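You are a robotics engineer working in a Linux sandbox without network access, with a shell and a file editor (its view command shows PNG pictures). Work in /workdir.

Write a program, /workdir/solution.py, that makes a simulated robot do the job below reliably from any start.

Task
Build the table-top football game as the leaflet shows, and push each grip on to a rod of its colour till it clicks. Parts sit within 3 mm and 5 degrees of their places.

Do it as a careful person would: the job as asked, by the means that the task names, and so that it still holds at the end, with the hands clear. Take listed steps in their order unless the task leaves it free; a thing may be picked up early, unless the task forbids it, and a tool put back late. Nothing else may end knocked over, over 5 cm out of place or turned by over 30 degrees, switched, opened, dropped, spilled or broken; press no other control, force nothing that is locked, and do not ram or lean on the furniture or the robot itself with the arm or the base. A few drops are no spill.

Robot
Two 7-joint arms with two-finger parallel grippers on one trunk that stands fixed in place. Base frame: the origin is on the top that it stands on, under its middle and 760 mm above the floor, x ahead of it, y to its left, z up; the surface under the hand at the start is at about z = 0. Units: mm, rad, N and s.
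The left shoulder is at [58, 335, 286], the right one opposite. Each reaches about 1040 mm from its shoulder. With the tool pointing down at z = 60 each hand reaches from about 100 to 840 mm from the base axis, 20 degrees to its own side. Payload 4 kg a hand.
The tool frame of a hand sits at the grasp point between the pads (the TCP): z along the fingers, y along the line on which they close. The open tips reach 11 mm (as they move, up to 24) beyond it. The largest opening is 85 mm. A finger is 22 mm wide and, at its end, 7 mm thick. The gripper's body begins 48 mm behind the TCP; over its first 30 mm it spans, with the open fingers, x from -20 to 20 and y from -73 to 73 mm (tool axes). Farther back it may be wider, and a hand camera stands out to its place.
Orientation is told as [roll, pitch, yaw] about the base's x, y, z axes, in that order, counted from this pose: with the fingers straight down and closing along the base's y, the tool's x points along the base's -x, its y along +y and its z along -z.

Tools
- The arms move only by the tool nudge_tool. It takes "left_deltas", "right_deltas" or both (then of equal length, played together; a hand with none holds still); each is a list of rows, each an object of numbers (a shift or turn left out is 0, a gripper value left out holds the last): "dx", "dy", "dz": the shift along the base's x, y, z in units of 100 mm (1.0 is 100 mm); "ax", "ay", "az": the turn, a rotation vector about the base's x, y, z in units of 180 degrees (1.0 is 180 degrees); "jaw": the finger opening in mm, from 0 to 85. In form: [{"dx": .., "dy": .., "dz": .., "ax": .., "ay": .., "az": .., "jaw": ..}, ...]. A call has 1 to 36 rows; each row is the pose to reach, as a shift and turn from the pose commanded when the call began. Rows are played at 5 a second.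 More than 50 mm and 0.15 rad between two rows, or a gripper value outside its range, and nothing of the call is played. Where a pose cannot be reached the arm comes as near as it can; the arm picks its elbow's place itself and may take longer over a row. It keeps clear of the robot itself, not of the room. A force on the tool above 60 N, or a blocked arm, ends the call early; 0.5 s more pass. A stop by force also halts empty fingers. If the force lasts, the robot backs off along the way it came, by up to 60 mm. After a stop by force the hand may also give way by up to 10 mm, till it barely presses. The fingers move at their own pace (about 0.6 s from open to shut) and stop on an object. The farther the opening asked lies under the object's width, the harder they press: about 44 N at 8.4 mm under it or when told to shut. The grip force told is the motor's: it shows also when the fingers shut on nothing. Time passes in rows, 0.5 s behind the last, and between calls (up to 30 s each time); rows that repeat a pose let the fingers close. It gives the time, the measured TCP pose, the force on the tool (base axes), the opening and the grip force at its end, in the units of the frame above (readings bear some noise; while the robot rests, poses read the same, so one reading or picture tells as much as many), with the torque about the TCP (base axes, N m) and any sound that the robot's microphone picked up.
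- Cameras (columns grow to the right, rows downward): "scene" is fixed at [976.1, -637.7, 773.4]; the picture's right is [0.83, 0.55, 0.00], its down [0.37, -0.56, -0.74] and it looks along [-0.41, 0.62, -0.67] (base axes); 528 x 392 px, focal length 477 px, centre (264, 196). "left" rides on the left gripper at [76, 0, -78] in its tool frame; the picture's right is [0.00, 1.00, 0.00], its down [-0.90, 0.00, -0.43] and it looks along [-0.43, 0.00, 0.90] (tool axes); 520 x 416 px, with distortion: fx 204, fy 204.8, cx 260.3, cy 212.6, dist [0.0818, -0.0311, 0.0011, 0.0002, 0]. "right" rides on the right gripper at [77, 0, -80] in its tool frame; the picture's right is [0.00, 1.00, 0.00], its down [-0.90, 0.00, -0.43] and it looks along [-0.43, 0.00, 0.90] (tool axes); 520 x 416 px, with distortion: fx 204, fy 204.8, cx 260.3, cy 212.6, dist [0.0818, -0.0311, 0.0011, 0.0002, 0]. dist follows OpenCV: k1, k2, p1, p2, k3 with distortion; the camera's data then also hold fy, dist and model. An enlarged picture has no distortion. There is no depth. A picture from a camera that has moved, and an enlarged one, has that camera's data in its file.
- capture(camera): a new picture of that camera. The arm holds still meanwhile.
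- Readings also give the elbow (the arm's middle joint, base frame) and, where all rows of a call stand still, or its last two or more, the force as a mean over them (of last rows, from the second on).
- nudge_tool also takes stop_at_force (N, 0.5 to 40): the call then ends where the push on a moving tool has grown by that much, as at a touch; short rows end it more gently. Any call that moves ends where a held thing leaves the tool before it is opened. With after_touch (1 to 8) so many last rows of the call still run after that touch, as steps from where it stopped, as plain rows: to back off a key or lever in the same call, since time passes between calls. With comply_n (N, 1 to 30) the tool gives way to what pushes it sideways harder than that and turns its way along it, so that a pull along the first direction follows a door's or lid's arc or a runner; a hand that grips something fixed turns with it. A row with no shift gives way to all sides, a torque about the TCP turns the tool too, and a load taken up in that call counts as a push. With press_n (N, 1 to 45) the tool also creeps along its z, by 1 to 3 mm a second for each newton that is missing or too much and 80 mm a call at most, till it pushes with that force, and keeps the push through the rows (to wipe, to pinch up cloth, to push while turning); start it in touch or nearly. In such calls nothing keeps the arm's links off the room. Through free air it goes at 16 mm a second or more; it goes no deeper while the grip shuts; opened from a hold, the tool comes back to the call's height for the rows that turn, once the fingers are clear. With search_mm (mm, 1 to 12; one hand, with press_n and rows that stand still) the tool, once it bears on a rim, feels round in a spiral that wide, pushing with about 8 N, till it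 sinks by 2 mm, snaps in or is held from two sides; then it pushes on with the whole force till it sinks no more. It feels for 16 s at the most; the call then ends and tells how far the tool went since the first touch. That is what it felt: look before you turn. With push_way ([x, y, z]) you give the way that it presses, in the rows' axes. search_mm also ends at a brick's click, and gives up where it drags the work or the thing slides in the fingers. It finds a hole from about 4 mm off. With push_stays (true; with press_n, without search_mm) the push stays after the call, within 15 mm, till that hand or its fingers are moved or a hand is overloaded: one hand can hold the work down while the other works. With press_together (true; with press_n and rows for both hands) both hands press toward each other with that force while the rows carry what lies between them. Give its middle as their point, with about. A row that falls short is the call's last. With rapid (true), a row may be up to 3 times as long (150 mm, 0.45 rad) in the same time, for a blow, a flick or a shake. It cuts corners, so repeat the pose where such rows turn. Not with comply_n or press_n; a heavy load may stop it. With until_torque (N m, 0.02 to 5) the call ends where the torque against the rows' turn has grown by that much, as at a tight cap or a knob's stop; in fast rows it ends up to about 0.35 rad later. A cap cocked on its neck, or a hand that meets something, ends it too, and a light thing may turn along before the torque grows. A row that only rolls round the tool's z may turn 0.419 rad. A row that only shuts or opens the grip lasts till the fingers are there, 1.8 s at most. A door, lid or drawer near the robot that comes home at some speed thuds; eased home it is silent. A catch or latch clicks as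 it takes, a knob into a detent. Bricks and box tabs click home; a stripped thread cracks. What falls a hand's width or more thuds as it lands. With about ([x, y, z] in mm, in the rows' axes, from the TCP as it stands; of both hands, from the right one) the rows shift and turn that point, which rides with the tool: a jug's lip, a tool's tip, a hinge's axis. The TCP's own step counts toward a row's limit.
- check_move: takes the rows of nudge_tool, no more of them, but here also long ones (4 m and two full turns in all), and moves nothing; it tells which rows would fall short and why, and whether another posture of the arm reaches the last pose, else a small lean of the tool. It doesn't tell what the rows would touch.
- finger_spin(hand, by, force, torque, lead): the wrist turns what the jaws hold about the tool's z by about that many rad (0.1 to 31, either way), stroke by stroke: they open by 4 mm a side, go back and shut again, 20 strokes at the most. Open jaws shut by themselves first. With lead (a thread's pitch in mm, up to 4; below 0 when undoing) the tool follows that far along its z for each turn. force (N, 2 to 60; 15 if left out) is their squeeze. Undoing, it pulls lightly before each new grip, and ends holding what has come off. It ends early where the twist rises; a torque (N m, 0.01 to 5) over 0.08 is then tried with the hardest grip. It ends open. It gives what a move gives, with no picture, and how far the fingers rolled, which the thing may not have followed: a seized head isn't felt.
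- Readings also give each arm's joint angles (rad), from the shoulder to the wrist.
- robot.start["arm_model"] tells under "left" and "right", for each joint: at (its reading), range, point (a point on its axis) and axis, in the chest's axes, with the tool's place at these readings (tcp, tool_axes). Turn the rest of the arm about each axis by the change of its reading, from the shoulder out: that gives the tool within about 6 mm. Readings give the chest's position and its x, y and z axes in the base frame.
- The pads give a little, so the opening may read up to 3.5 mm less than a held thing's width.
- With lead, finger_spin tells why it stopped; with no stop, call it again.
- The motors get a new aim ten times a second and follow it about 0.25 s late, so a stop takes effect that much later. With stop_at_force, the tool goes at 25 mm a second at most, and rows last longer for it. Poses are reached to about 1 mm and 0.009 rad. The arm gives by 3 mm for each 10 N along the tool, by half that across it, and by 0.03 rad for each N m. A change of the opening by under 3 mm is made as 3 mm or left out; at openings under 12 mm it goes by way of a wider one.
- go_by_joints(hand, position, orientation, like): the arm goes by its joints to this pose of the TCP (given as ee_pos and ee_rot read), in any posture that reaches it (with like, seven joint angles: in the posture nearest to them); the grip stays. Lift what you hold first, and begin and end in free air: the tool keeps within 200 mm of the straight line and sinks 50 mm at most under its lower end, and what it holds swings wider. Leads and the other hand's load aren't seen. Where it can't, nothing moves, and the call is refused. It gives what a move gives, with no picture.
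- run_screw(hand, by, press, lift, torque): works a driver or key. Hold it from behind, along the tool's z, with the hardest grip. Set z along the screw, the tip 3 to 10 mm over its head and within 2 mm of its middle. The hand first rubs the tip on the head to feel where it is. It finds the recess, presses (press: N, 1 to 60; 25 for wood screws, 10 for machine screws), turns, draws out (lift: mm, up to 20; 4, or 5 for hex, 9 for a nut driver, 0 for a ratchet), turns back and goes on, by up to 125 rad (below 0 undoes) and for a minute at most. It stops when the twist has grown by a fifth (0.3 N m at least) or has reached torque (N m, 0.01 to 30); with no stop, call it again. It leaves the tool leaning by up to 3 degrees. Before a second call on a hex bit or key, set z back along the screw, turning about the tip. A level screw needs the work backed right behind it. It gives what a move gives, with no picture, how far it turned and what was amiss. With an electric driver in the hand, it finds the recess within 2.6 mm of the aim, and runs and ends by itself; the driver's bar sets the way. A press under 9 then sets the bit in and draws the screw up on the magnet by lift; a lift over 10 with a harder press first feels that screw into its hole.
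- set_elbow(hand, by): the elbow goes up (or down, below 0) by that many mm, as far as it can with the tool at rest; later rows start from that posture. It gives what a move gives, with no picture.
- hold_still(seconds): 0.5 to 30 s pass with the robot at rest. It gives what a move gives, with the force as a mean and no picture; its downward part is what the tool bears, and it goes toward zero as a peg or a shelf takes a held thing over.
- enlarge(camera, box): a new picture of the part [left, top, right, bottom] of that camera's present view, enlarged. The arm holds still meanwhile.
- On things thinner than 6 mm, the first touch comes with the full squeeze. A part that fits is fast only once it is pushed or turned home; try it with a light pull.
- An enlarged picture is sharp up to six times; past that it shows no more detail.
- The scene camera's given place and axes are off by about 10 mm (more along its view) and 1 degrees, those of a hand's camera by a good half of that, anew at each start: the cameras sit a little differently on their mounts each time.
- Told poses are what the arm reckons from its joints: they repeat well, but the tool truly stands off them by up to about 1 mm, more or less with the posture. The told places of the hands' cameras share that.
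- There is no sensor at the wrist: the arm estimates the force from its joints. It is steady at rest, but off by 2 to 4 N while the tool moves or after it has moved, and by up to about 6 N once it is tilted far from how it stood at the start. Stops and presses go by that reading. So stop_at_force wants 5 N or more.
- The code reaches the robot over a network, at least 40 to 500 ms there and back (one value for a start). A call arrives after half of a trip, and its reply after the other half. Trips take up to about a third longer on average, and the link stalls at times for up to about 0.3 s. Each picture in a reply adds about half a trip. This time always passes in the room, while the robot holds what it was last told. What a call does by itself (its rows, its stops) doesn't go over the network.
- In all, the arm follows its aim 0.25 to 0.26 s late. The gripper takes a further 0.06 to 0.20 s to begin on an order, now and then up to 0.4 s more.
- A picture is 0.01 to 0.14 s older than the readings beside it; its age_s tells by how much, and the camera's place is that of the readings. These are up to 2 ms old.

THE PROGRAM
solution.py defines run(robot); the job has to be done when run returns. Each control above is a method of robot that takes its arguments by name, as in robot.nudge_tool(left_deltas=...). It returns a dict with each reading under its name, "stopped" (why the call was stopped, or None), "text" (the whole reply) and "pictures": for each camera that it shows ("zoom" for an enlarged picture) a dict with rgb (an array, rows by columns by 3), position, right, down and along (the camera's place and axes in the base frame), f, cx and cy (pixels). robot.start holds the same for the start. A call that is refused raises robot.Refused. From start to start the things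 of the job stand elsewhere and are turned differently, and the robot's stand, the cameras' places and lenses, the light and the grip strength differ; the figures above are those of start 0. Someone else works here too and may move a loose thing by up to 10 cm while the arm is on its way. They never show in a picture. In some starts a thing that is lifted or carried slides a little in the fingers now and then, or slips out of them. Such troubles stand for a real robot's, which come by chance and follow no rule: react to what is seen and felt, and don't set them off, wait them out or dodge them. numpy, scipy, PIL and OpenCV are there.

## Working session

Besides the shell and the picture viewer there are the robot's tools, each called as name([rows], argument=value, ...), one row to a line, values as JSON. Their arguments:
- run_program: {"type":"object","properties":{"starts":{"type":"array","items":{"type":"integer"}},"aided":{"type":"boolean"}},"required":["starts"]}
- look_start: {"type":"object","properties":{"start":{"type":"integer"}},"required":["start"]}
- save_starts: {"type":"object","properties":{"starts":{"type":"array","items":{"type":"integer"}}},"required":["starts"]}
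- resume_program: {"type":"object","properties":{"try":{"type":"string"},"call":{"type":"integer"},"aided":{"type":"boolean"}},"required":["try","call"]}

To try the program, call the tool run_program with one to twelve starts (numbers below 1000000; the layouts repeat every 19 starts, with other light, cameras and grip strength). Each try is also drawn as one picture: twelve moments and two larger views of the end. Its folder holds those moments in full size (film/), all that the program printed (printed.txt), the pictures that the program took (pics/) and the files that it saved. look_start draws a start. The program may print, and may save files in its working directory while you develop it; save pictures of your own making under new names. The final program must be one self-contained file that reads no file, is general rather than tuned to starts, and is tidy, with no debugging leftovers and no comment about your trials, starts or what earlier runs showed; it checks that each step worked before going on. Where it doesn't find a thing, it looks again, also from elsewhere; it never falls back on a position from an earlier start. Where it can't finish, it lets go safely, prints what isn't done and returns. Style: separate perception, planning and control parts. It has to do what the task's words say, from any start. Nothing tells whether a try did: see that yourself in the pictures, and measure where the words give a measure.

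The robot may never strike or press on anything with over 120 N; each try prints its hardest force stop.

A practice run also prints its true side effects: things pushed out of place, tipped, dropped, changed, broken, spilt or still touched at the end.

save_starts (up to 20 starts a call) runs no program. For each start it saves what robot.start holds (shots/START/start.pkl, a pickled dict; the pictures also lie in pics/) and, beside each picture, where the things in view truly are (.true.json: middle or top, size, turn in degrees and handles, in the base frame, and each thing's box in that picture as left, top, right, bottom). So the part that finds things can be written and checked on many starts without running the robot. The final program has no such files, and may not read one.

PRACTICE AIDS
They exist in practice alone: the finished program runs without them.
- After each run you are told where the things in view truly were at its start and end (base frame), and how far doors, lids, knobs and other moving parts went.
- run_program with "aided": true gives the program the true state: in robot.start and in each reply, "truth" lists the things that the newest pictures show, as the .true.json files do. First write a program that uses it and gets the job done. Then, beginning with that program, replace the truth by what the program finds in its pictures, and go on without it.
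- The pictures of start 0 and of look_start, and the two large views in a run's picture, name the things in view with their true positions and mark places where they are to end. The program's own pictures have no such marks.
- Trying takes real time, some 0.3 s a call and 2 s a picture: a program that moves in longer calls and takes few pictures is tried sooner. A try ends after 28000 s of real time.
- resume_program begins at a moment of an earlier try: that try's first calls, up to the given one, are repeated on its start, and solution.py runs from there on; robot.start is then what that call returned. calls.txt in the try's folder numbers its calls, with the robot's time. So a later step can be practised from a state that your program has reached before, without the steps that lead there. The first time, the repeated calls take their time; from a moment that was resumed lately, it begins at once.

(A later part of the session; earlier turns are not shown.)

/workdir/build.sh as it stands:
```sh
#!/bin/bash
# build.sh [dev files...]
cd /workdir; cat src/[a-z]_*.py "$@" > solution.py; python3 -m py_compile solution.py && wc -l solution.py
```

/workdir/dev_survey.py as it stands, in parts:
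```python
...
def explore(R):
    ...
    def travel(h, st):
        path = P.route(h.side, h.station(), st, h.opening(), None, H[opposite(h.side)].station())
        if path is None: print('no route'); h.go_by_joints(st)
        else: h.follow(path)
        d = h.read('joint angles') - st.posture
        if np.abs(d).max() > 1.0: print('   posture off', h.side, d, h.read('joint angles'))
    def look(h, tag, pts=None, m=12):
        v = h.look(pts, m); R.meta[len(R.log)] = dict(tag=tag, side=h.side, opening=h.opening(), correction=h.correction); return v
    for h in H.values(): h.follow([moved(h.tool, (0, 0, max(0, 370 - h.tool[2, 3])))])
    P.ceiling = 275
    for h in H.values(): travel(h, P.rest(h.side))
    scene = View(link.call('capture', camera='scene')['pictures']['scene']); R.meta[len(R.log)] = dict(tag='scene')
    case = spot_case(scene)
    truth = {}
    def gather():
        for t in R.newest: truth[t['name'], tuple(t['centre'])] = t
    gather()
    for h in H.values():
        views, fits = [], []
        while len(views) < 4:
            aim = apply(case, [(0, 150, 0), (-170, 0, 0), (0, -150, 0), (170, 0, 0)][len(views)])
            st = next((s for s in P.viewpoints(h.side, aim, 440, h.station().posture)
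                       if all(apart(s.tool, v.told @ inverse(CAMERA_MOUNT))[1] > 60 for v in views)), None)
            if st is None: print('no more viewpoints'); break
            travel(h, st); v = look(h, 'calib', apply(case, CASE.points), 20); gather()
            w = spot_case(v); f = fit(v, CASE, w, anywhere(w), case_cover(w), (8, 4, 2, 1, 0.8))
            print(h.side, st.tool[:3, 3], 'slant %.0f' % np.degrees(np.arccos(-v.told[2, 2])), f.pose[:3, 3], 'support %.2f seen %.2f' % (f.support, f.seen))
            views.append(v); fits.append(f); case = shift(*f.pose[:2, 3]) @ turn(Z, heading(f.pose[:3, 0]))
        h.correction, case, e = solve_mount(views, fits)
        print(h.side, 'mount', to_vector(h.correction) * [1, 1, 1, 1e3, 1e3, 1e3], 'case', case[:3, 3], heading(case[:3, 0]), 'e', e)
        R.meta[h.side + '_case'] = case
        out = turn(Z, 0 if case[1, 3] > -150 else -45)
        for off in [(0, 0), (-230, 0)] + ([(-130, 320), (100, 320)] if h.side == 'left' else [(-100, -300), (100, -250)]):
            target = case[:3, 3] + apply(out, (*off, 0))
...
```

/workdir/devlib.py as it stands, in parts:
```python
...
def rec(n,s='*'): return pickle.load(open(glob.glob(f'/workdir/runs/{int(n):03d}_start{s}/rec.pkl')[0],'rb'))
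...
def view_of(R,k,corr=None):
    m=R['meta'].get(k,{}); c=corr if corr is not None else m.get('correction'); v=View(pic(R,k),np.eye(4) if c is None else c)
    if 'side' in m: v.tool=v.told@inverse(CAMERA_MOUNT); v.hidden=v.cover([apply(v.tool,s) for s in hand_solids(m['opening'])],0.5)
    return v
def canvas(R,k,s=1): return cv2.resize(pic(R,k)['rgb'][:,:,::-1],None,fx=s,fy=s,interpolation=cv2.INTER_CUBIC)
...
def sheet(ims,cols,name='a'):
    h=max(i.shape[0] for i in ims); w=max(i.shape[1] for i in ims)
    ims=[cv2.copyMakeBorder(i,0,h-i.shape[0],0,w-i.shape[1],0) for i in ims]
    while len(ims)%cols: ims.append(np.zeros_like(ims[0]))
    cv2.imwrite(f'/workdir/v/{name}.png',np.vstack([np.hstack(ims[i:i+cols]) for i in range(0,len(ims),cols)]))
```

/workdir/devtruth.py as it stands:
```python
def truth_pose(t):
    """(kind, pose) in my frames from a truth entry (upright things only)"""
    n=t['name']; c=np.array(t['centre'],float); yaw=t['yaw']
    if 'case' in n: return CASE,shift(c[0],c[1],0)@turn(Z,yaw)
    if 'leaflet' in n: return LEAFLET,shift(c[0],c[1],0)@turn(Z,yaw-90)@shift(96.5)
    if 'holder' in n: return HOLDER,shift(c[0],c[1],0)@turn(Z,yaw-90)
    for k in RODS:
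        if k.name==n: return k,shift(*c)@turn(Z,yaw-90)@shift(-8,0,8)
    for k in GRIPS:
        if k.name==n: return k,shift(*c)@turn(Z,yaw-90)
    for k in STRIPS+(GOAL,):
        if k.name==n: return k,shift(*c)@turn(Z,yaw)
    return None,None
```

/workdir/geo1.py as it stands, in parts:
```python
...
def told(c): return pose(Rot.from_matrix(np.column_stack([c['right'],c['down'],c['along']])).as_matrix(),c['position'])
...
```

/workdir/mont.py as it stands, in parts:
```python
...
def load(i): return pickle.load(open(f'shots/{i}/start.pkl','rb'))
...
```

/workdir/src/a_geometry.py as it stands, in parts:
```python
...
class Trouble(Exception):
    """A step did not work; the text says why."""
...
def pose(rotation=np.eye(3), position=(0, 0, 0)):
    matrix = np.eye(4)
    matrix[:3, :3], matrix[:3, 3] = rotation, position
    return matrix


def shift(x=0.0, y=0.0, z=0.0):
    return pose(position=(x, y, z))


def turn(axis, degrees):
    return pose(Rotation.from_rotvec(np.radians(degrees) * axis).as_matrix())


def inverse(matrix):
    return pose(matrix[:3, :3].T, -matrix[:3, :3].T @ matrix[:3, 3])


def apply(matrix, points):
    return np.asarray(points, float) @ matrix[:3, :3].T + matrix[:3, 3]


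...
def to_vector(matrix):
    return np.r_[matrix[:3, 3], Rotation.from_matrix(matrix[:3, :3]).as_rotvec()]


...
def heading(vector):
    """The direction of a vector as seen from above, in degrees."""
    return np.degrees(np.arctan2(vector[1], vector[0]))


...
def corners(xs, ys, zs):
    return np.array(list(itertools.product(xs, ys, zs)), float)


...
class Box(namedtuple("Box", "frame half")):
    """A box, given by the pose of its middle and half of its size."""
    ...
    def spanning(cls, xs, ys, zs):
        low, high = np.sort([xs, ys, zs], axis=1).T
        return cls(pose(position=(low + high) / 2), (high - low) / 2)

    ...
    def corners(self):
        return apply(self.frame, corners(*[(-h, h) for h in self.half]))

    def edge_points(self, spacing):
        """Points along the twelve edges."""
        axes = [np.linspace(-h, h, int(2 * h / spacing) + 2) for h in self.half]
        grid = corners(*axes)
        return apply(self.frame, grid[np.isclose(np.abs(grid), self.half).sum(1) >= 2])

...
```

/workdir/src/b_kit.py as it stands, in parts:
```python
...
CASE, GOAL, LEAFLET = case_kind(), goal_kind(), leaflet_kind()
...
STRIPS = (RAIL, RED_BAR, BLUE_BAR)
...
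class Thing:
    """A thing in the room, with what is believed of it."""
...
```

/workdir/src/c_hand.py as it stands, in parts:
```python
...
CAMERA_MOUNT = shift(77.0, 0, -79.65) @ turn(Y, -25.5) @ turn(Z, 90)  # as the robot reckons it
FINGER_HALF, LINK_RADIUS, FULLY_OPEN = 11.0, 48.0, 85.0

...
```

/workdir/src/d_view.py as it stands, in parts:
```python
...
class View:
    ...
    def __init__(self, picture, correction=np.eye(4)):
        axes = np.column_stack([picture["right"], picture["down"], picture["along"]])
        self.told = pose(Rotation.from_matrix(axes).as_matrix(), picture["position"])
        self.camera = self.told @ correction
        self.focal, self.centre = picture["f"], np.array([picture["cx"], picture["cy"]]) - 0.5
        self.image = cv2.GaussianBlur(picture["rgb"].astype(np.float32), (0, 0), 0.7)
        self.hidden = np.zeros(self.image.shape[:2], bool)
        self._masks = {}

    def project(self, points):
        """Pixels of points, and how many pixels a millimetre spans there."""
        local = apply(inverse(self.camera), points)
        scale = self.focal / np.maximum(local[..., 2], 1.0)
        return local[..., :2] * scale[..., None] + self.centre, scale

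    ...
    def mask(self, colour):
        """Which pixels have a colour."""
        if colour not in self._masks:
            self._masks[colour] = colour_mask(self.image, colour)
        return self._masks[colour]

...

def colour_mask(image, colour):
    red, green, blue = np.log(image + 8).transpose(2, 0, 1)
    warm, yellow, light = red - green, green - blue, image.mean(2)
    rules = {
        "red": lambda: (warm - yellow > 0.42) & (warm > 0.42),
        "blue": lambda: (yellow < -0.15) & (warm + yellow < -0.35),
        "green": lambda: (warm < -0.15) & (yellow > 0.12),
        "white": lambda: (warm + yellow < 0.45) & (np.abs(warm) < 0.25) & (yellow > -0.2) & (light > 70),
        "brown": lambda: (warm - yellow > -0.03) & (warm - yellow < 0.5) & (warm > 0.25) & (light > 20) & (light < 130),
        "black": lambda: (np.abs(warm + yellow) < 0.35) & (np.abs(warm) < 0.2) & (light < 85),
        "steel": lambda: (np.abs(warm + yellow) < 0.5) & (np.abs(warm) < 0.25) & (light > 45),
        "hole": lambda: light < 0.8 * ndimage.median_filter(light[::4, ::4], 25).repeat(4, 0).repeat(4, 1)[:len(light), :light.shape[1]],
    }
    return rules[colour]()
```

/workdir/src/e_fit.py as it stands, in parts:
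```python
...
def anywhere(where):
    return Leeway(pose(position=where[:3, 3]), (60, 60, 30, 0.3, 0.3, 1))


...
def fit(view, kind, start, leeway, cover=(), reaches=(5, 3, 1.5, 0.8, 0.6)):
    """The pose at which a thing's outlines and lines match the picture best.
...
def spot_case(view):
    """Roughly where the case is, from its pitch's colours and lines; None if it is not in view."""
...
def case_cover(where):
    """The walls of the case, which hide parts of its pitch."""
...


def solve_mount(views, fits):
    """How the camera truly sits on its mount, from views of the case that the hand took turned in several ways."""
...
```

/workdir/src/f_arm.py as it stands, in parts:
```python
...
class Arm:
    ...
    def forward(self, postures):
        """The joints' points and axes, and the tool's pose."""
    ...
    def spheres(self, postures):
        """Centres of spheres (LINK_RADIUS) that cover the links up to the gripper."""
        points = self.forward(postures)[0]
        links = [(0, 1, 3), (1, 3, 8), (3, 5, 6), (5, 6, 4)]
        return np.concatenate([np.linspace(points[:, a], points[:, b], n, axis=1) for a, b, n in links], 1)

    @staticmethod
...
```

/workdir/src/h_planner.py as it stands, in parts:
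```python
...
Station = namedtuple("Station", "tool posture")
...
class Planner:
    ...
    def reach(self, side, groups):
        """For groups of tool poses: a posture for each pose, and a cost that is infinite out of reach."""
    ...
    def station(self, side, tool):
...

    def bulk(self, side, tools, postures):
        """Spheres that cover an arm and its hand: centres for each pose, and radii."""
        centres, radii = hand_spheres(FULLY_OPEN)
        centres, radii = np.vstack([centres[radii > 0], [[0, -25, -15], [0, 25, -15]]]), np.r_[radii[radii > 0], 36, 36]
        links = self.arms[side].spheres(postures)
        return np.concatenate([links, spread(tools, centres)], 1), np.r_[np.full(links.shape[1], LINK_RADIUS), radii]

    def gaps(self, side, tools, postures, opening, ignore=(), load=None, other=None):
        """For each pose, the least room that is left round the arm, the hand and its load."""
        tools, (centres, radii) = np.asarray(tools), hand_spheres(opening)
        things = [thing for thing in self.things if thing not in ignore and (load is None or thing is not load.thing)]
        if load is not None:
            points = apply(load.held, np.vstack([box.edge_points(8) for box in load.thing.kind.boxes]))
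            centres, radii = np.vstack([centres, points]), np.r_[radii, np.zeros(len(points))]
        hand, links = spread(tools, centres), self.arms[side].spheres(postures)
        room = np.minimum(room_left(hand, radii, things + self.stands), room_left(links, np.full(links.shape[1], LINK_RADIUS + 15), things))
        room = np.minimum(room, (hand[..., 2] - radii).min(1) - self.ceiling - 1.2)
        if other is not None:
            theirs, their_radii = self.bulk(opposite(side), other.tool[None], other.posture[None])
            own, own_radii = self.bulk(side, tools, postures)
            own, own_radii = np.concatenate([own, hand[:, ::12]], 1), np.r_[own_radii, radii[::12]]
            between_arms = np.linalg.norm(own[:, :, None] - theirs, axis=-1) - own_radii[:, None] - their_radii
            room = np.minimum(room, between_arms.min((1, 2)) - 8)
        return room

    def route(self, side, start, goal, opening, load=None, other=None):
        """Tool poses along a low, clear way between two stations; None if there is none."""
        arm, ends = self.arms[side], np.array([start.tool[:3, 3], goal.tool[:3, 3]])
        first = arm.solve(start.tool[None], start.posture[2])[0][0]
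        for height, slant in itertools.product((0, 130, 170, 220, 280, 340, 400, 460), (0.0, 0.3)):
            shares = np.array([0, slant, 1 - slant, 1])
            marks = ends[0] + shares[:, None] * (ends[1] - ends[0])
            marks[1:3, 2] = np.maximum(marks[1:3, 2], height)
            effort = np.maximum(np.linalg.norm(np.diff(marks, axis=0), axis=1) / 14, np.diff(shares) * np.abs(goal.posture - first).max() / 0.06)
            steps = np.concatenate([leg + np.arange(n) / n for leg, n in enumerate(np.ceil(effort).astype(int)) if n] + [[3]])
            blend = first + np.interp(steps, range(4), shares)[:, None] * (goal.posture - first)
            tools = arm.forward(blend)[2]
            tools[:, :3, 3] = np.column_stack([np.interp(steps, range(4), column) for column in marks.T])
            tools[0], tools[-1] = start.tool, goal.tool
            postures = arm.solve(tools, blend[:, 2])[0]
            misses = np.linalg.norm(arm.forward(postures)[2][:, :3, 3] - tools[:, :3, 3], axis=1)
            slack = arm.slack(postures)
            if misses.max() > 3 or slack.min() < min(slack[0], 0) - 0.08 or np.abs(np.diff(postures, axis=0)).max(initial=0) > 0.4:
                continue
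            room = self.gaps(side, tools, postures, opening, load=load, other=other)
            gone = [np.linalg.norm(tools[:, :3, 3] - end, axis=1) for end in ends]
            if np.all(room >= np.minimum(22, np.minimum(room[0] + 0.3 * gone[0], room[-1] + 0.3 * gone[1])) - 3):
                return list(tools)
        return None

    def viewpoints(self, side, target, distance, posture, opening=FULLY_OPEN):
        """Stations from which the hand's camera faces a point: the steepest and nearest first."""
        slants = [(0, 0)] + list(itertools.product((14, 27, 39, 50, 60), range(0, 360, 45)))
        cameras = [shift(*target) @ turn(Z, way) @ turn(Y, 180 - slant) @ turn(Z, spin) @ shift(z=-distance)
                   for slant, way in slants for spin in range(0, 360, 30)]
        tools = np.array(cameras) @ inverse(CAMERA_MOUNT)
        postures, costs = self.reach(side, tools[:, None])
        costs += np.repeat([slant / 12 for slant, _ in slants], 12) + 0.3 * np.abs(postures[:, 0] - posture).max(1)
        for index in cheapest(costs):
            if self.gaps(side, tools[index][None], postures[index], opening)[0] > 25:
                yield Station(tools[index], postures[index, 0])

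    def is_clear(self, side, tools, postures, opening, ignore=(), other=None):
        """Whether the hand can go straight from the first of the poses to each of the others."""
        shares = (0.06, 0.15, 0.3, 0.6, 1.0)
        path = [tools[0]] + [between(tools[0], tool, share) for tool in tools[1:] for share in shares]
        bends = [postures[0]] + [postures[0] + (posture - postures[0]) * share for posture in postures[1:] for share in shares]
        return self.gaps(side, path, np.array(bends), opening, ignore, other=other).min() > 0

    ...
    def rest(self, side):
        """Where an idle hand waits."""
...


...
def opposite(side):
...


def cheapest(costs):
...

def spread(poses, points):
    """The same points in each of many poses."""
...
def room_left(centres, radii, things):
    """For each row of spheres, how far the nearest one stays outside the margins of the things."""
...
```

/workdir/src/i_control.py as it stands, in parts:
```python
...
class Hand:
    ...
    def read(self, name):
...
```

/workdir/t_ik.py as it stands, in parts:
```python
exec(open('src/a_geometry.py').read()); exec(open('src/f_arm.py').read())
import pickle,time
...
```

View /workdir/v/a.png

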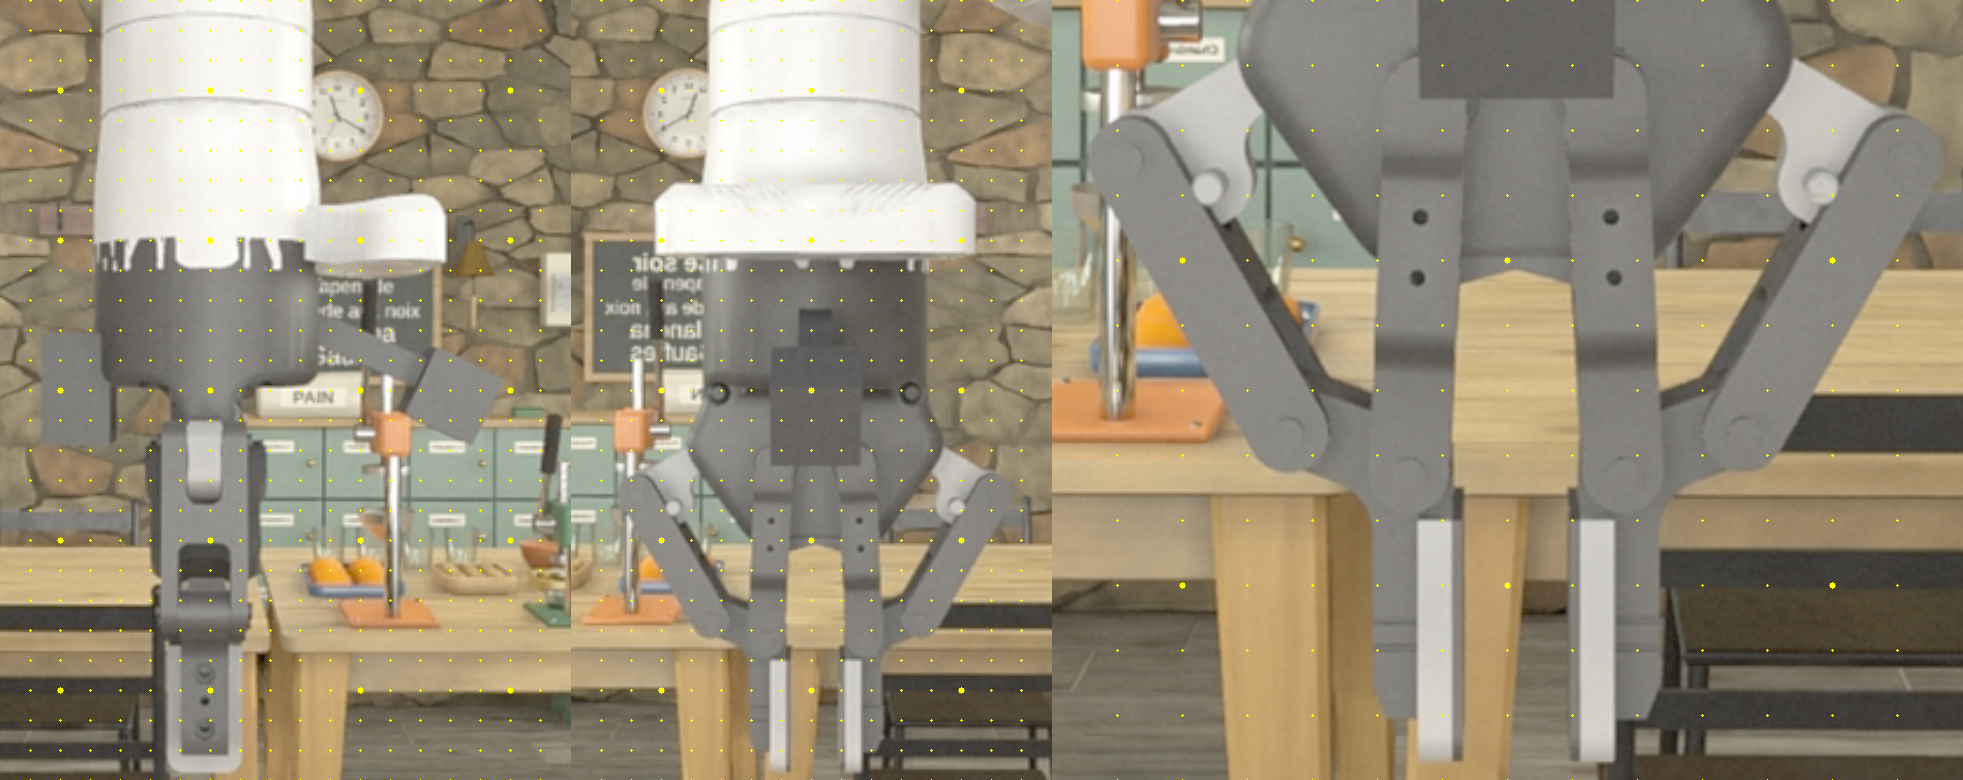

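```bash
cd /workdir && python3 - <<'E'
s=open('src/c_hand.py').read()
a=s.index('FINGER_HALF, LINK')
s=s[:a]+'''FINGER_HALF, FULLY_OPEN = 11.0, 85


def tip_reach(opening):
    """How far the fingertips reach beyond the TCP; they swing back as they open."""
    return np.sqrt(57.15 ** 2 - (opening / 2 - 4.6) ** 2) - 32.85


def finger_boxes(opening):
    """The pad, its carrier and the knuckles of both fingers."""
    tip, boxes = tip_reach(opening), []
    for side in (-1, 1):
        for half, thick, front, back in ((FINGER_HALF, 7.2, 0, 38), (8, 14.2, 6, 38), (19.5, 31, 38, tip + 48)):
            boxes.append(Box.spanning((-half, half), (side * opening / 2, side * (opening / 2 + thick)), (tip - back, tip - front)))
    return boxes


def hand_solids(opening):
    """What the hand's own camera sees of it."""
    return [box.corners() for box in finger_boxes(opening) + [Box.spanning((-17, 17), (-70, 70), (-70, -48))]]


HAND_BULK = np.array([(0, y, -66, 21) for y in (-52, -26, 0, 26, 52)]  # spheres: palm, body, cameras
                     + [(0, 0, z, 41) for z in (-105, -135, -165)] + [(-42, 0, -100, 25), (82, 0, -98, 26)]
                     + [(58, y, -152, 26) for y in (-28, 0, 28)], float)


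@functools.lru_cache(maxsize=None)
def hand_spheres(opening):
    """Spheres that cover the hand, as centres and radii; the fingers' edges are points."""
    points = np.vstack([box.edge_points(spacing) for box, spacing in zip(finger_boxes(opening), (5, 6, 12) * 2)])
    spheres = np.vstack([np.c_[points, np.zeros(len(points))], HAND_BULK])
    return spheres[:, :3], spheres[:, 3]


'''
open('src/c_hand.py','w').write(s)
s=open('src/f_arm.py').read()
s=s.replace('''        """Centres of spheres (LINK_RADIUS) that cover the links up to the gripper."""
        points = self.forward(postures)[0]
        links = [(0, 1, 3), (1, 3, 8), (3, 5, 6), (5, 6, 4)]
        return np.concatenate([np.linspace(points[:, a], points[:, b], n, axis=1) for a, b, n in links], 1)
''','''        """Centres and radii of spheres that cover the links up to the gripper."""
        points = self.forward(postures)[0]
        links = [(0, 1, 3, 50), (1, 3, 9, 50), (3, 5, 8, 44), (5, 6, 5, 40)]
        centres = np.concatenate([np.linspace(points[:, a], points[:, b], count, axis=1) for a, b, count, _ in links], 1)
        return centres, np.concatenate([np.full(count, radius) for _, _, count, radius in links])
''')
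open('src/f_arm.py','w').write(s)
s=open('src/h_planner.py').read()
a=s.index('    def bulk('); b=s.index('    def route(')
s=s[:a]+'''    def gaps(self, side, tools, postures, opening, ignore=(), load=None, other=None):
        """For each pose, the least room that is left round the arm, the hand and its load."""
        tools, (centres, radii) = np.asarray(tools), hand_spheres(opening)
        things = [thing for thing in self.things if thing not in ignore and (load is None or thing is not load.thing)]
        if load is not None:
            points = apply(load.held, np.vstack([box.edge_points(8) for box in load.thing.kind.boxes]))
            centres, radii = np.vstack([points, centres]), np.r_[np.zeros(len(points)), radii]
        hand, (links, link_radii) = spread(tools, centres), self.arms[side].spheres(postures)
        room = np.minimum(room_left(hand, radii, things + self.stands), room_left(links, link_radii + 15, things))
        room = np.minimum(room, (hand[..., 2] - radii).min(1) - self.ceiling - 1.2)
        if other is not None:
            theirs, their_radii = self.arms[opposite(side)].spheres(other.posture[None])
            bulk = np.vstack([HAND_BULK, (0, 0, -20, 42)])
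            theirs, their_radii = np.vstack([theirs[0], apply(other.tool, bulk[:, :3])]), np.r_[their_radii, bulk[:, 3]]
            some = (radii > 0) | (np.arange(len(radii)) % 10 == 0)
            own, own_radii = np.concatenate([links, hand[:, some]], 1), np.r_[link_radii, radii[some]]
            between_arms = np.linalg.norm(own[:, :, None] - theirs, axis=-1) - own_radii[:, None] - their_radii
            room = np.minimum(room, between_arms.min((1, 2)) - 8)
        return room

'''+s[b:]
a=s.index('    def viewpoints('); b=s.index('    def is_clear(')
s=s[:a]+'''    def viewpoint(self, side, target, height, posture, unlike=()):
        """A station from which the hand's camera sees a point from as nearly above as may be.

        With other tool poses in unlike, it is one that sees the point quite otherwise than they do."""
        places = [(0, 0, 0)] + list(itertools.product((0.3, 0.55, 0.8, 1.1), range(0, 360, 45), (0.0, 0.5, 1.0)))
        cameras = np.array([shift(*target) @ turn(Z, way) @ shift(-aside * height, 0, height)
                            @ turn(Y, 180 - facing * np.degrees(np.arctan(aside))) for aside, way, facing in places])
        tools = (cameras[:, None] @ [turn(Z, spin) @ inverse(CAMERA_MOUNT) for spin in range(0, 360, 30)]).reshape(-1, 4, 4)

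        def sights(poses):
            return spread(np.linalg.inv(poses @ CAMERA_MOUNT), np.array([target]))[:, 0]

        across, down = (sights(tools)[:, :2] / sights(tools)[:, 2:]).T
        tools = tools[(np.abs(across) < 0.6) & (down > -0.5) & (down < 0.1)]
        postures, costs = self.reach(side, tools[:, None])
        costs = 0.4 * costs + np.linalg.norm(tools[:, :2, 3] - target[:2], axis=1) / 150 + 0.3 * np.abs(postures[:, 0] - posture).max(1)
        if len(unlike):
            turned = np.linalg.norm(tools[:, None, :3, :3] - np.array(unlike)[:, :3, :3], axis=(2, 3))
            shifted = np.linalg.norm(sights(tools)[:, None] - sights(np.array(unlike)), axis=2)
            costs -= (2 * turned + np.minimum(shifted, 250) / 70).min(1)
        else:
            costs += np.linalg.norm(sights(tools)[:, :2], axis=1) / 150
        for index in cheapest(costs):
            if self.gaps(side, tools[index][None], postures[index], FULLY_OPEN)[0] > 25:
                return Station(tools[index], postures[index, 0])
        raise Trouble(f"the {side} hand has no view of {np.round(target)}")

'''+s[b:]
open('src/h_planner.py','w').write(s)
s=open('dev_survey.py').read()
a=s.index("    for h in H.values():\n        views")
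s=s[:a]+'''    for h in H.values():
        views, fits, tools = [], [], []
        while len(views) < 4:
            st = P.viewpoint(h.side, case[:3, 3], 450, h.station().posture, tools); tools.append(st.tool)
            travel(h, st); v = look(h, 'calib', apply(case, CASE.points), 20); gather()
            w = spot_case(v); f = fit(v, CASE, w, anywhere(w), case_cover(w), (8, 4, 2, 1, 0.8))
            if f.support < 0.9 or f.seen < 0.6: print(h.side, st.tool[:3, 3], 'slant %.0f' % np.degrees(np.arccos(-v.told[2, 2])), f.pose[:3, 3], 'support %.2f seen %.2f' % (f.support, f.seen))
            views.append(v); fits.append(f); case = shift(*f.pose[:2, 3]) @ turn(Z, heading(f.pose[:3, 0]))
        h.correction, case, e = solve_mount(views, fits)
        print(h.side, 'mount', to_vector(h.correction) * [1, 1, 1, 1e3, 1e3, 1e3], 'case', case[:3, 3], '%.2f e %.1f' % (heading(case[:3, 0]), e))
        R.meta[h.side + '_case'] = case
        out = turn(Z, heading(case[:3, 3]))
        for off in ([(-200, 60), (-130, 330), (110, 330)] if h.side == 'left' else [(120, 0), (100, -290), (-150, -290)]):
            target = case[:3, 3] + apply(out, (*off, 0))
            travel(h, P.viewpoint(h.side, target, 450, h.station().posture)); look(h, 'survey', target[None], 230); gather()
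        if h.side == 'left': travel(h, P.rest(h.side))
    R.meta['truth'] = list(truth.values())
'''
s=s.replace("> 1.0:","> 1.5:")
open('dev_survey.py','w').write(s)
E
./build.sh dev_rec.py dev_survey.py
```

```text
1100 solution.py
```

run_program(starts=[4,13,7], aided=true)

```text
start 4: the program ran to its end; ended at 85 s after 38 calls; force stops 0; side effects: none; picture: runs/010_start4/film.png
truly, at the start (base frame, mm): football game case middle [495.0, -389.0, 41.0], turned 45.0 degrees; red defence rod middle [186.0, -572.0, 34.0], turned 51.0 degrees; blue attack rod middle [228.0, -489.0, 34.0], turned -129.0 degrees; red attack rod middle [158.0, -607.0, 34.0], turned 51.0 degrees; blue defence rod middle [199.0, -524.0, 34.0], turned -129.0 degrees; goal middle [584.0, -3.0, 21.0], turned 45.0 degrees; side rail middle [693.0, -258.0, 6.0], turned 132.0 degrees; red end bar middle [776.0, -200.0, 6.0], turned 126.0 degrees; goal middle [652.0, 30.0, 21.0], turned 52.0 degrees; side rail middle [689.0, -195.0, 6.0], turned 135.0 degrees; blue end bar middle [828.0, -152.0, 6.0], turned 140.0 degrees; red grip middle [597.0, -528.0, 8.0], turned 37.0 degrees; blue grip middle [270.0, -436.0, 8.0], turned -135.0 degrees; red grip middle [535.0, -572.0, 8.0], turned 25.0 degrees; blue grip middle [396.0, -311.0, 8.0], turned -102.0 degrees; football game leaflet middle [308.0, -169.0, 133.0], turned 44.0 degrees
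truly, at the end (base frame, mm): football game case middle [495.0, -389.0, 41.0], turned 45.0 degrees; red defence rod middle [186.0, -572.0, 34.0], turned 51.0 degrees; blue attack rod middle [228.0, -489.0, 34.0], turned -129.0 degrees; red attack rod middle [158.0, -607.0, 34.0], turned 51.0 degrees; blue defence rod middle [199.0, -524.0, 34.0], turned -129.0 degrees; goal middle [584.0, -3.0, 21.0], turned 45.0 degrees; side rail middle [693.0, -258.0, 6.0], turned 132.0 degrees; red end bar middle [776.0, -200.0, 6.0], turned 126.0 degrees; goal middle [652.0, 30.0, 21.0], turned 52.0 degrees; side rail middle [689.0, -195.0, 6.0], turned 135.0 degrees; blue end bar middle [828.0, -152.0, 6.0], turned 140.0 degrees; red grip middle [597.0, -528.0, 8.0], turned 37.0 degrees; blue grip middle [270.0, -436.0, 8.0], turned -135.0 degrees; red grip middle [535.0, -572.0, 8.0], turned 25.0 degrees; blue grip middle [396.0, -311.0, 8.0], turned -102.0 degrees; rod holder middle [193.0, -548.0, 23.0], turned 51.0 degrees
left mount [-1.66  2.39 -3.09  4.22  0.42 -1.29] case [ 495.7  -390.01   -0.08] 44.94 e 1.0
right mount [-3.52  7.68 -1.   -4.69 -5.05 -2.59] case [ 496.47 -390.61   -0.01] 44.97 e 1.2

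start 13: the program ran to its end; ended at 94 s after 37 calls; force stops 0; side effects: none; picture: runs/010_start13/film.png
truly, at the start (base frame, mm): football game case middle [461.0, -305.0, 41.0], turned -42.0 degrees; red defence rod middle [200.0, -530.0, 34.0], turned 54.0 degrees; blue attack rod middle [238.0, -446.0, 34.0], turned -126.0 degrees; red attack rod middle [173.0, -566.0, 34.0], turned 54.0 degrees; blue defence rod middle [211.0, -482.0, 34.0], turned -126.0 degrees; goal middle [607.0, 33.0, 21.0], turned 66.0 degrees; side rail middle [622.0, -123.0, 6.0], turned 135.0 degrees; red end bar middle [756.0, -113.0, 6.0], turned 132.0 degrees; goal middle [555.0, 103.0, 21.0], turned 42.0 degrees; side rail middle [658.0, -100.0, 6.0], turned 133.0 degrees; blue end bar middle [802.0, -71.0, 6.0], turned 142.0 degrees; red grip middle [381.0, -479.0, 8.0], turned 39.0 degrees; blue grip middle [304.0, -348.0, 8.0], turned -135.0 degrees; red grip middle [445.0, -463.0, 8.0], turned 37.0 degrees; blue grip middle [272.0, -288.0, 8.0], turned -136.0 degrees; rod holder middle [206.0, -506.0, 23.0], turned 54.0 degrees
truly, at the end (base frame, mm): football game case middle [461.0, -305.0, 41.0], turned -42.0 degrees; red defence rod middle [200.0, -530.0, 34.0], turned 54.0 degrees; blue attack rod middle [238.0, -446.0, 34.0], turned -126.0 degrees; red attack rod middle [173.0, -566.0, 34.0], turned 54.0 degrees; blue defence rod middle [211.0, -482.0, 34.0], turned -126.0 degrees; goal middle [607.0, 33.0, 21.0], turned 66.0 degrees; side rail middle [622.0, -123.0, 6.0], turned 135.0 degrees; red end bar middle [756.0, -113.0, 6.0], turned 132.0 degrees; goal middle [555.0, 103.0, 21.0], turned 42.0 degrees; side rail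 middle [658.0, -100.0, 6.0], turned 133.0 degrees; blue end bar middle [802.0, -71.0, 6.0], turned 142.0 degrees; red grip middle [381.0, -479.0, 8.0], turned 39.0 degrees; blue grip middle [304.0, -348.0, 8.0], turned -135.0 degrees; red grip middle [445.0, -463.0, 8.0], turned 37.0 degrees; blue grip middle [272.0, -288.0, 8.0], turned -136.0 degrees; rod holder middle [206.0, -506.0, 23.0], turned 54.0 degrees
left mount [-5.31 -2.86 -2.36 -3.8  19.59  8.24] case [ 459.86 -304.41   -0.14] -41.71 e 2.7
right mount [-2.41  0.9  -9.61 -0.46 -7.45 -2.24] case [ 461.34 -305.12    0.02] -41.54 e 1.8

start 7: the program ran to its end; ended at 55 s after 22 calls; force stops 0; side effects: none; picture: runs/010_start7/film.png
truly, at the start (base frame, mm): football game case middle [625.0, 25.0, 41.0], turned 90.0 degrees; red defence rod middle [666.0, -333.0, 34.0], turned 83.0 degrees; blue attack rod middle [656.0, -241.0, 34.0], turned -97.0 degrees; red attack rod middle [661.0, -378.0, 34.0], turned 83.0 degrees; blue defence rod middle [651.0, -286.0, 34.0], turned -97.0 degrees; goal middle [495.0, 352.0, 21.0], turned 89.0 degrees; side rail middle [599.0, 252.0, 6.0], turned 178.0 degrees; red end bar middle [702.0, 344.0, 6.0], turned -179.0 degrees; goal middle [479.0, 433.0, 21.0], turned 120.0 degrees; side rail middle [638.0, 302.0, 6.0], turned -177.0 degrees; blue end bar middle [728.0, 425.0, 6.0], turned 158.0 degrees; red grip middle [770.0, -92.0, 8.0], turned 120.0 degrees; blue grip middle [380.0, -131.0, 8.0], turned -67.0 degrees; red grip middle [791.0, -163.0, 8.0], turned 52.0 degrees; blue grip middle [474.0, -62.0, 8.0], turned -87.0 degrees; football game leaflet middle [330.0, 118.0, 133.0], turned 91.0 degrees
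truly, at the end (base frame, mm): football game case middle [625.0, 25.0, 41.0], turned 90.0 degrees; red defence rod middle [666.0, -333.0, 34.0], turned 83.0 degrees; blue attack rod middle [656.0, -241.0, 34.0], turned -97.0 degrees; red attack rod middle [661.0, -378.0, 34.0], turned 83.0 degrees; blue defence rod middle [651.0, -286.0, 34.0], turned -97.0 degrees; goal middle [495.0, 352.0, 21.0], turned 89.0 degrees; side rail middle [599.0, 252.0, 6.0], turned 178.0 degrees; red end bar middle [702.0, 344.0, 6.0], turned -179.0 degrees; goal middle [479.0, 433.0, 21.0], turned 120.0 degrees; side rail middle [638.0, 302.0, 6.0], turned -177.0 degrees; blue end bar middle [728.0, 425.0, 6.0], turned 158.0 degrees; red grip middle [770.0, -92.0, 8.0], turned 120.0 degrees; blue grip middle [380.0, -131.0, 8.0], turned -67.0 degrees; red grip middle [791.0, -163.0, 8.0], turned 52.0 degrees; blue grip middle [474.0, -62.0, 8.0], turned -87.0 degrees
   posture off left [-2.76 -1.53 -1.96 -0.02 -0.83  0.28  0.34] [-2.6  -0.8  -2.26  0.79 -1.05  1.75  1.54]
   posture off left [-2.08 -1.16 -0.79 -0.02 -1.22  0.17  1.27] [-1.59 -0.98 -1.09  1.61 -0.71  1.53 -0.42]
   posture off left [-2.67 -1.66 -1.21 -0.01 -1.34  0.18  0.65] [-2.19 -0.96 -1.51  0.73 -0.92  1.97 -1.86]
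   posture off left [-2.64 -1.65 -1.38 -0.03 -1.44  0.13  0.65] [-1.92 -0.95 -1.68  0.82 -0.89  1.49 -0.33]
left mount [ 2.48  6.71 15.3   0.54  8.9   2.63] case [624.42  25.73  -0.12] 90.00 e 1.3
   posture off left [-2.1  -0.48 -1.72 -0.02 -0.32  0.23  0.35] [-2.12 -0.3  -2.02  1.63 -0.72  1.46  1.77]
   posture off left [-2.23 -1.01 -1.33 -0.02 -0.88  0.28  0.71] [-2.48 -0.67 -1.63  1.28 -0.78  1.64  0.67]
   posture off left [-2.51 -1.29 -1.67 -0.01 -0.96  0.37  0.52] [-2.88 -0.73 -1.97  1.09 -1.09  1.52  1.22]
   [22 nudge_tool] None | left hand out of reach, approached as far as the arm can: row 13 (row 13: joint 1 at its end (1 is at the shoulder); short by 21.0 mm and 0.035 rad)
Traceback (most recent call last):
  File "solution.py", line 1062, in run
    try: explore(R)
         ~~~~~~~^^^
  File "solution.py", line 1099, in explore
    if h.side == 'left': travel(h, P.rest(h.side))
                         ~~~~~~^^^^^^^^^^^^^^^^^^^
  File "solution.py", line 1070, in travel
    else: h.follow(path)
          ~~~~~~~~^^^^^^
  File "solution.py", line 1000, in follow
    raise Trouble(f"the {self.side} hand did not get to {path[-1][:3, 3].round()}: {reply['stopped'] or 'out of reach'}")
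<run_path>.Trouble: the left hand did not get to [187. 691. 380.]: out of reach
Traceback (most recent call last):
  File "solution.py", line 1062, in run
    try: explore(R)
         ~~~~~~~^^^
  File "solution.py", line 1099, in explore
    if h.side == 'left': travel(h, P.rest(h.side))
                         ~~~~~~^^^^^^^^^^^^^^^^^^^
  File "solution.py", line 1070, in travel
    else: h.follow(path)
          ~~~~~~~~^^^^^^
  File "solution.py", line 1000, in follow
    raise Trouble(f"the {self.side} hand did not get to {path[-1][:3, 3].round()}: {reply['stopped'] or 'out of reach'}")
<run_path>.Trouble: the left hand did not get to [187. 691. 380.]: out of reach
```

```bash
cd /workdir && cat > t1.py <<'E'
exec(open('devlib.py').read())
ims=[]
for n,s in((10,4),(10,13)):
    R=rec(n,s); T=[Thing(*truth_pose(t)) for t in R['meta']['truth']]
    for k,m in R['meta'].items():
        if isinstance(k,int) and m['tag'] in('survey','calib'):
            v=view_of(R,k); out=[]
            def col(pts):
                px=v.project(pts)[0]; ok=v.read(v.hidden,px,1)<.1
                return np.median(v.read(v.image,px[ok]),0).round().astype(int) if ok.sum()>3 else None
            case=[t for t in T if t.kind is CASE][0]
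            out.append(('wood',col(apply(case.pose,np.c_[np.linspace(-150,150,30),np.full(30,-115),np.zeros(30)]))))
            out.append(('green',col(apply(case.pose,np.c_[np.linspace(-90,90,30),np.full(30,40),np.full(30,12)]))))
            if m['tag']=='survey':
                ims.append(canvas(R,k))
                for t in T:
                    if t.kind in STRIPS+(GOAL,): 
                        c=col(apply(t.pose,np.c_[np.linspace(-60,60,20),np.zeros(20),np.full(20,6)] if t.kind is not GOAL else np.c_[np.full(20,-13),np.linspace(-20,20,20),np.full(20,20)]))
                        if c is not None: out.append((t.kind.name[:4],c))
            print(s,k,m['side'],' '.join(f'{a}{b}' for a,b in out))
sheet(ims,4)
E
python3 t1.py
```

```text
4 10 left wood[186 142  87] green[ 75 121  77]
4 12 left wood[127  92  51] green[ 63 102  66]
4 14 left wood[123  89  49] green[ 68 104  69]
4 16 left wood[168 129  79] green[ 72 113  74]
4 18 left wood[168 127  79] green[ 63 101  65] goal[201 186 165]
4 20 left woodNone green[ 78 116  78] goal[222 207 186] side[97 67 45] red [173  61  48] goal[228 211 190] side[100  68  45] blue[ 67  88 139]
4 22 left wood[162 123  78] greenNone side[96 66 45] red [173  58  46] side[99 66 43] blue[ 65  88 141]
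4 26 right wood[172 134  82] green[ 71 112  73]
4 28 right wood[145 109  66] green[55 89 55]
4 30 right wood[169 130  78] green[ 68 109  70]
4 32 right wood[194 149  94] green[63 98 63]
4 34 right wood[149 114  69] green[59 95 60] side[80 52 30] side[78 52 30]
4 36 right wood[164 124  75] greenNone
4 38 right woodNone green[58 96 61]
13 10 left wood[144 119  83] green[ 58 107  73]
13 12 left wood[133 106  76] green[ 57 105  70]
13 14 left wood[114  93  53] green[ 65 112  77]
13 16 left wood[162 134  89] green[ 66 120  81]
13 18 left wood[150 125  86] green[ 60 109  73]
13 20 left woodNone greenNone goal[210 212 202] side[85 62 41] red [155  52  43] goal[207 209 198] side[85 61 40] blue[ 55  85 144]
13 22 left woodNone greenNone goal[213 216 205] side[88 64 43] red [159  56  46] side[87 63 40] blue[ 58  89 150]
13 25 right wood[174 145 105] green[ 76 134  92]
13 27 right wood[166 133  89] green[ 66 117  79]
13 29 right wood[158 128  87] green[ 62 111  76]
13 31 right wood[149 120  86] green[ 66 116  80]
13 33 right wood[175 144  98] green[ 67 119  82] side[99 70 45] side[98 69 45]
13 35 right wood[160 130  85] greenNone
13 37 right wood[165 116  87] greenNone
```

View /workdir/v/a.png

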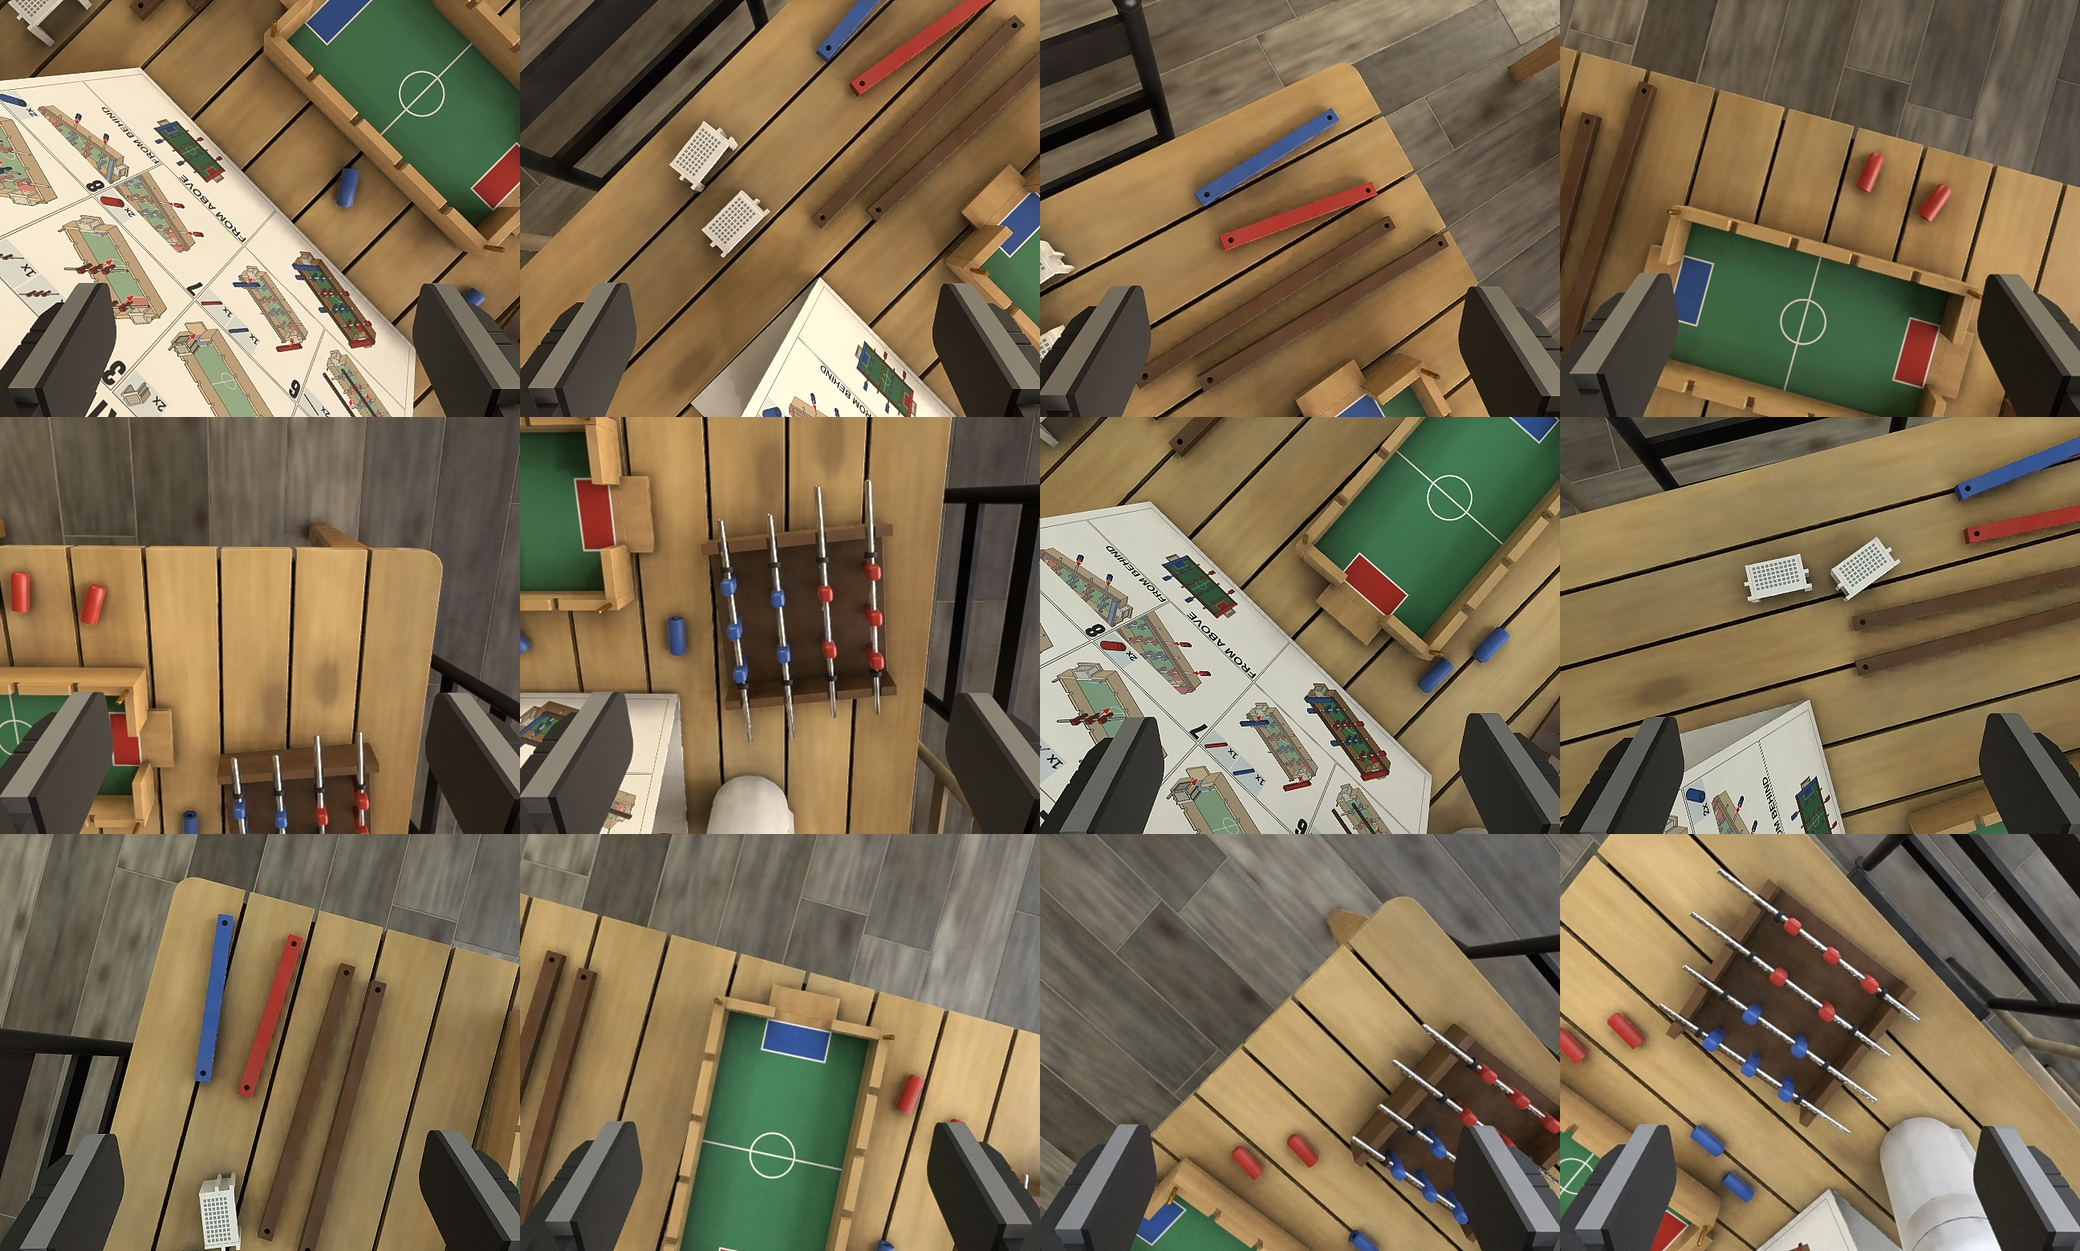

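```bash
cd /workdir && python3 - <<'E'
s=open('src/d_view.py').read()
s=s.replace('''        self.image = cv2.GaussianBlur(picture["rgb"].astype(np.float32), (0, 0), 0.7)
''','''        self.image = balanced(cv2.GaussianBlur(picture["rgb"].astype(np.float32), (0, 0), 0.7))
''')
a=s.index('def colour_mask')
s=s[:a]+'''def tints(image):
    """How much redder than green, how much greener than blue, and how light each pixel is."""
    red, green, blue = np.log(image + 8).transpose(2, 0, 1)
    return red - green, green - blue, image.mean(2)


def balanced(image):
    """The picture in standard light, going by the wood of the table and the case."""
    warm, yellow, light = tints(image)
    wood = (np.abs(yellow - 0.45) < 0.25) & (np.abs(warm - 0.25) < 0.17) & (warm < yellow - 0.05) & (light > 60)
    if wood.mean() < 0.02:
        return image
    return image * (np.array([180, 142, 93]) / np.median(image[wood & (light >= np.median(light[wood]))], axis=0)).astype(np.float32)


def colour_mask(image, colour):
    warm, yellow, light = tints(image)
    rules = {
        "red": lambda: (warm - yellow > 0.36) & (warm > 0.42),
        "blue": lambda: (yellow < -0.12) & (warm + yellow < -0.3),
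        "green": lambda: (warm < -0.15) & (yellow > 0.12),
        "white": lambda: (warm + yellow < 0.42) & (np.abs(warm) < 0.22) & (yellow > -0.2) & (light > 85),
        "brown": lambda: (np.abs(warm - yellow - 0.25 * np.log(light / 138 + 0.01) - 0.35) < 0.35) & (warm > 0.2) & (light < 115),
        "black": lambda: (np.abs(warm + yellow) < 0.35) & (np.abs(warm) < 0.2) & (light < 85),
        "steel": lambda: (np.abs(warm + yellow) < 0.5) & (np.abs(warm) < 0.25) & (light > 45),
        "hole": lambda: light < 0.8 * ndimage.median_filter(light[::4, ::4], 25).repeat(4, 0).repeat(4, 1)[:len(light), :light.shape[1]],
    }
    return rules[colour]()


'''
open('src/d_view.py','w').write(s)
E
cat > t_mask.py <<'E'
exec(open('devlib.py').read())
ims=[]
for a in sys.argv[1:]:
    n,s,ks=a.split(':'); R=rec(n,s)
    for k in map(int,ks.split(',')):
        v=view_of(R,k); im=np.clip(v.image[:,:,::-1]*0.5,0,255).astype(np.uint8)
        for c,col in (('steel',(120,120,0)),('white',(255,255,255)),('black',(255,0,255)),('brown',(0,160,255)),('red',(0,0,255)),('blue',(255,60,0)),('green',(0,200,0))): im[v.mask(c)]=col
        ims.append(im)
sheet(ims,4)
E
python3 t_mask.py 10:4:18,20,22,34,38 10:13:20,22,33,37 10:7:18,20 9:6:21
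```

```text
Traceback (most recent call last):
  File "/workdir/t_mask.py", line 6, in <module>
    v=view_of(R,k); im=np.clip(v.image[:,:,::-1]*0.5,0,255).astype(np.uint8)
  File "<string>", line 9, in view_of
  File "<string>", line 7, in pic
StopIteration
```

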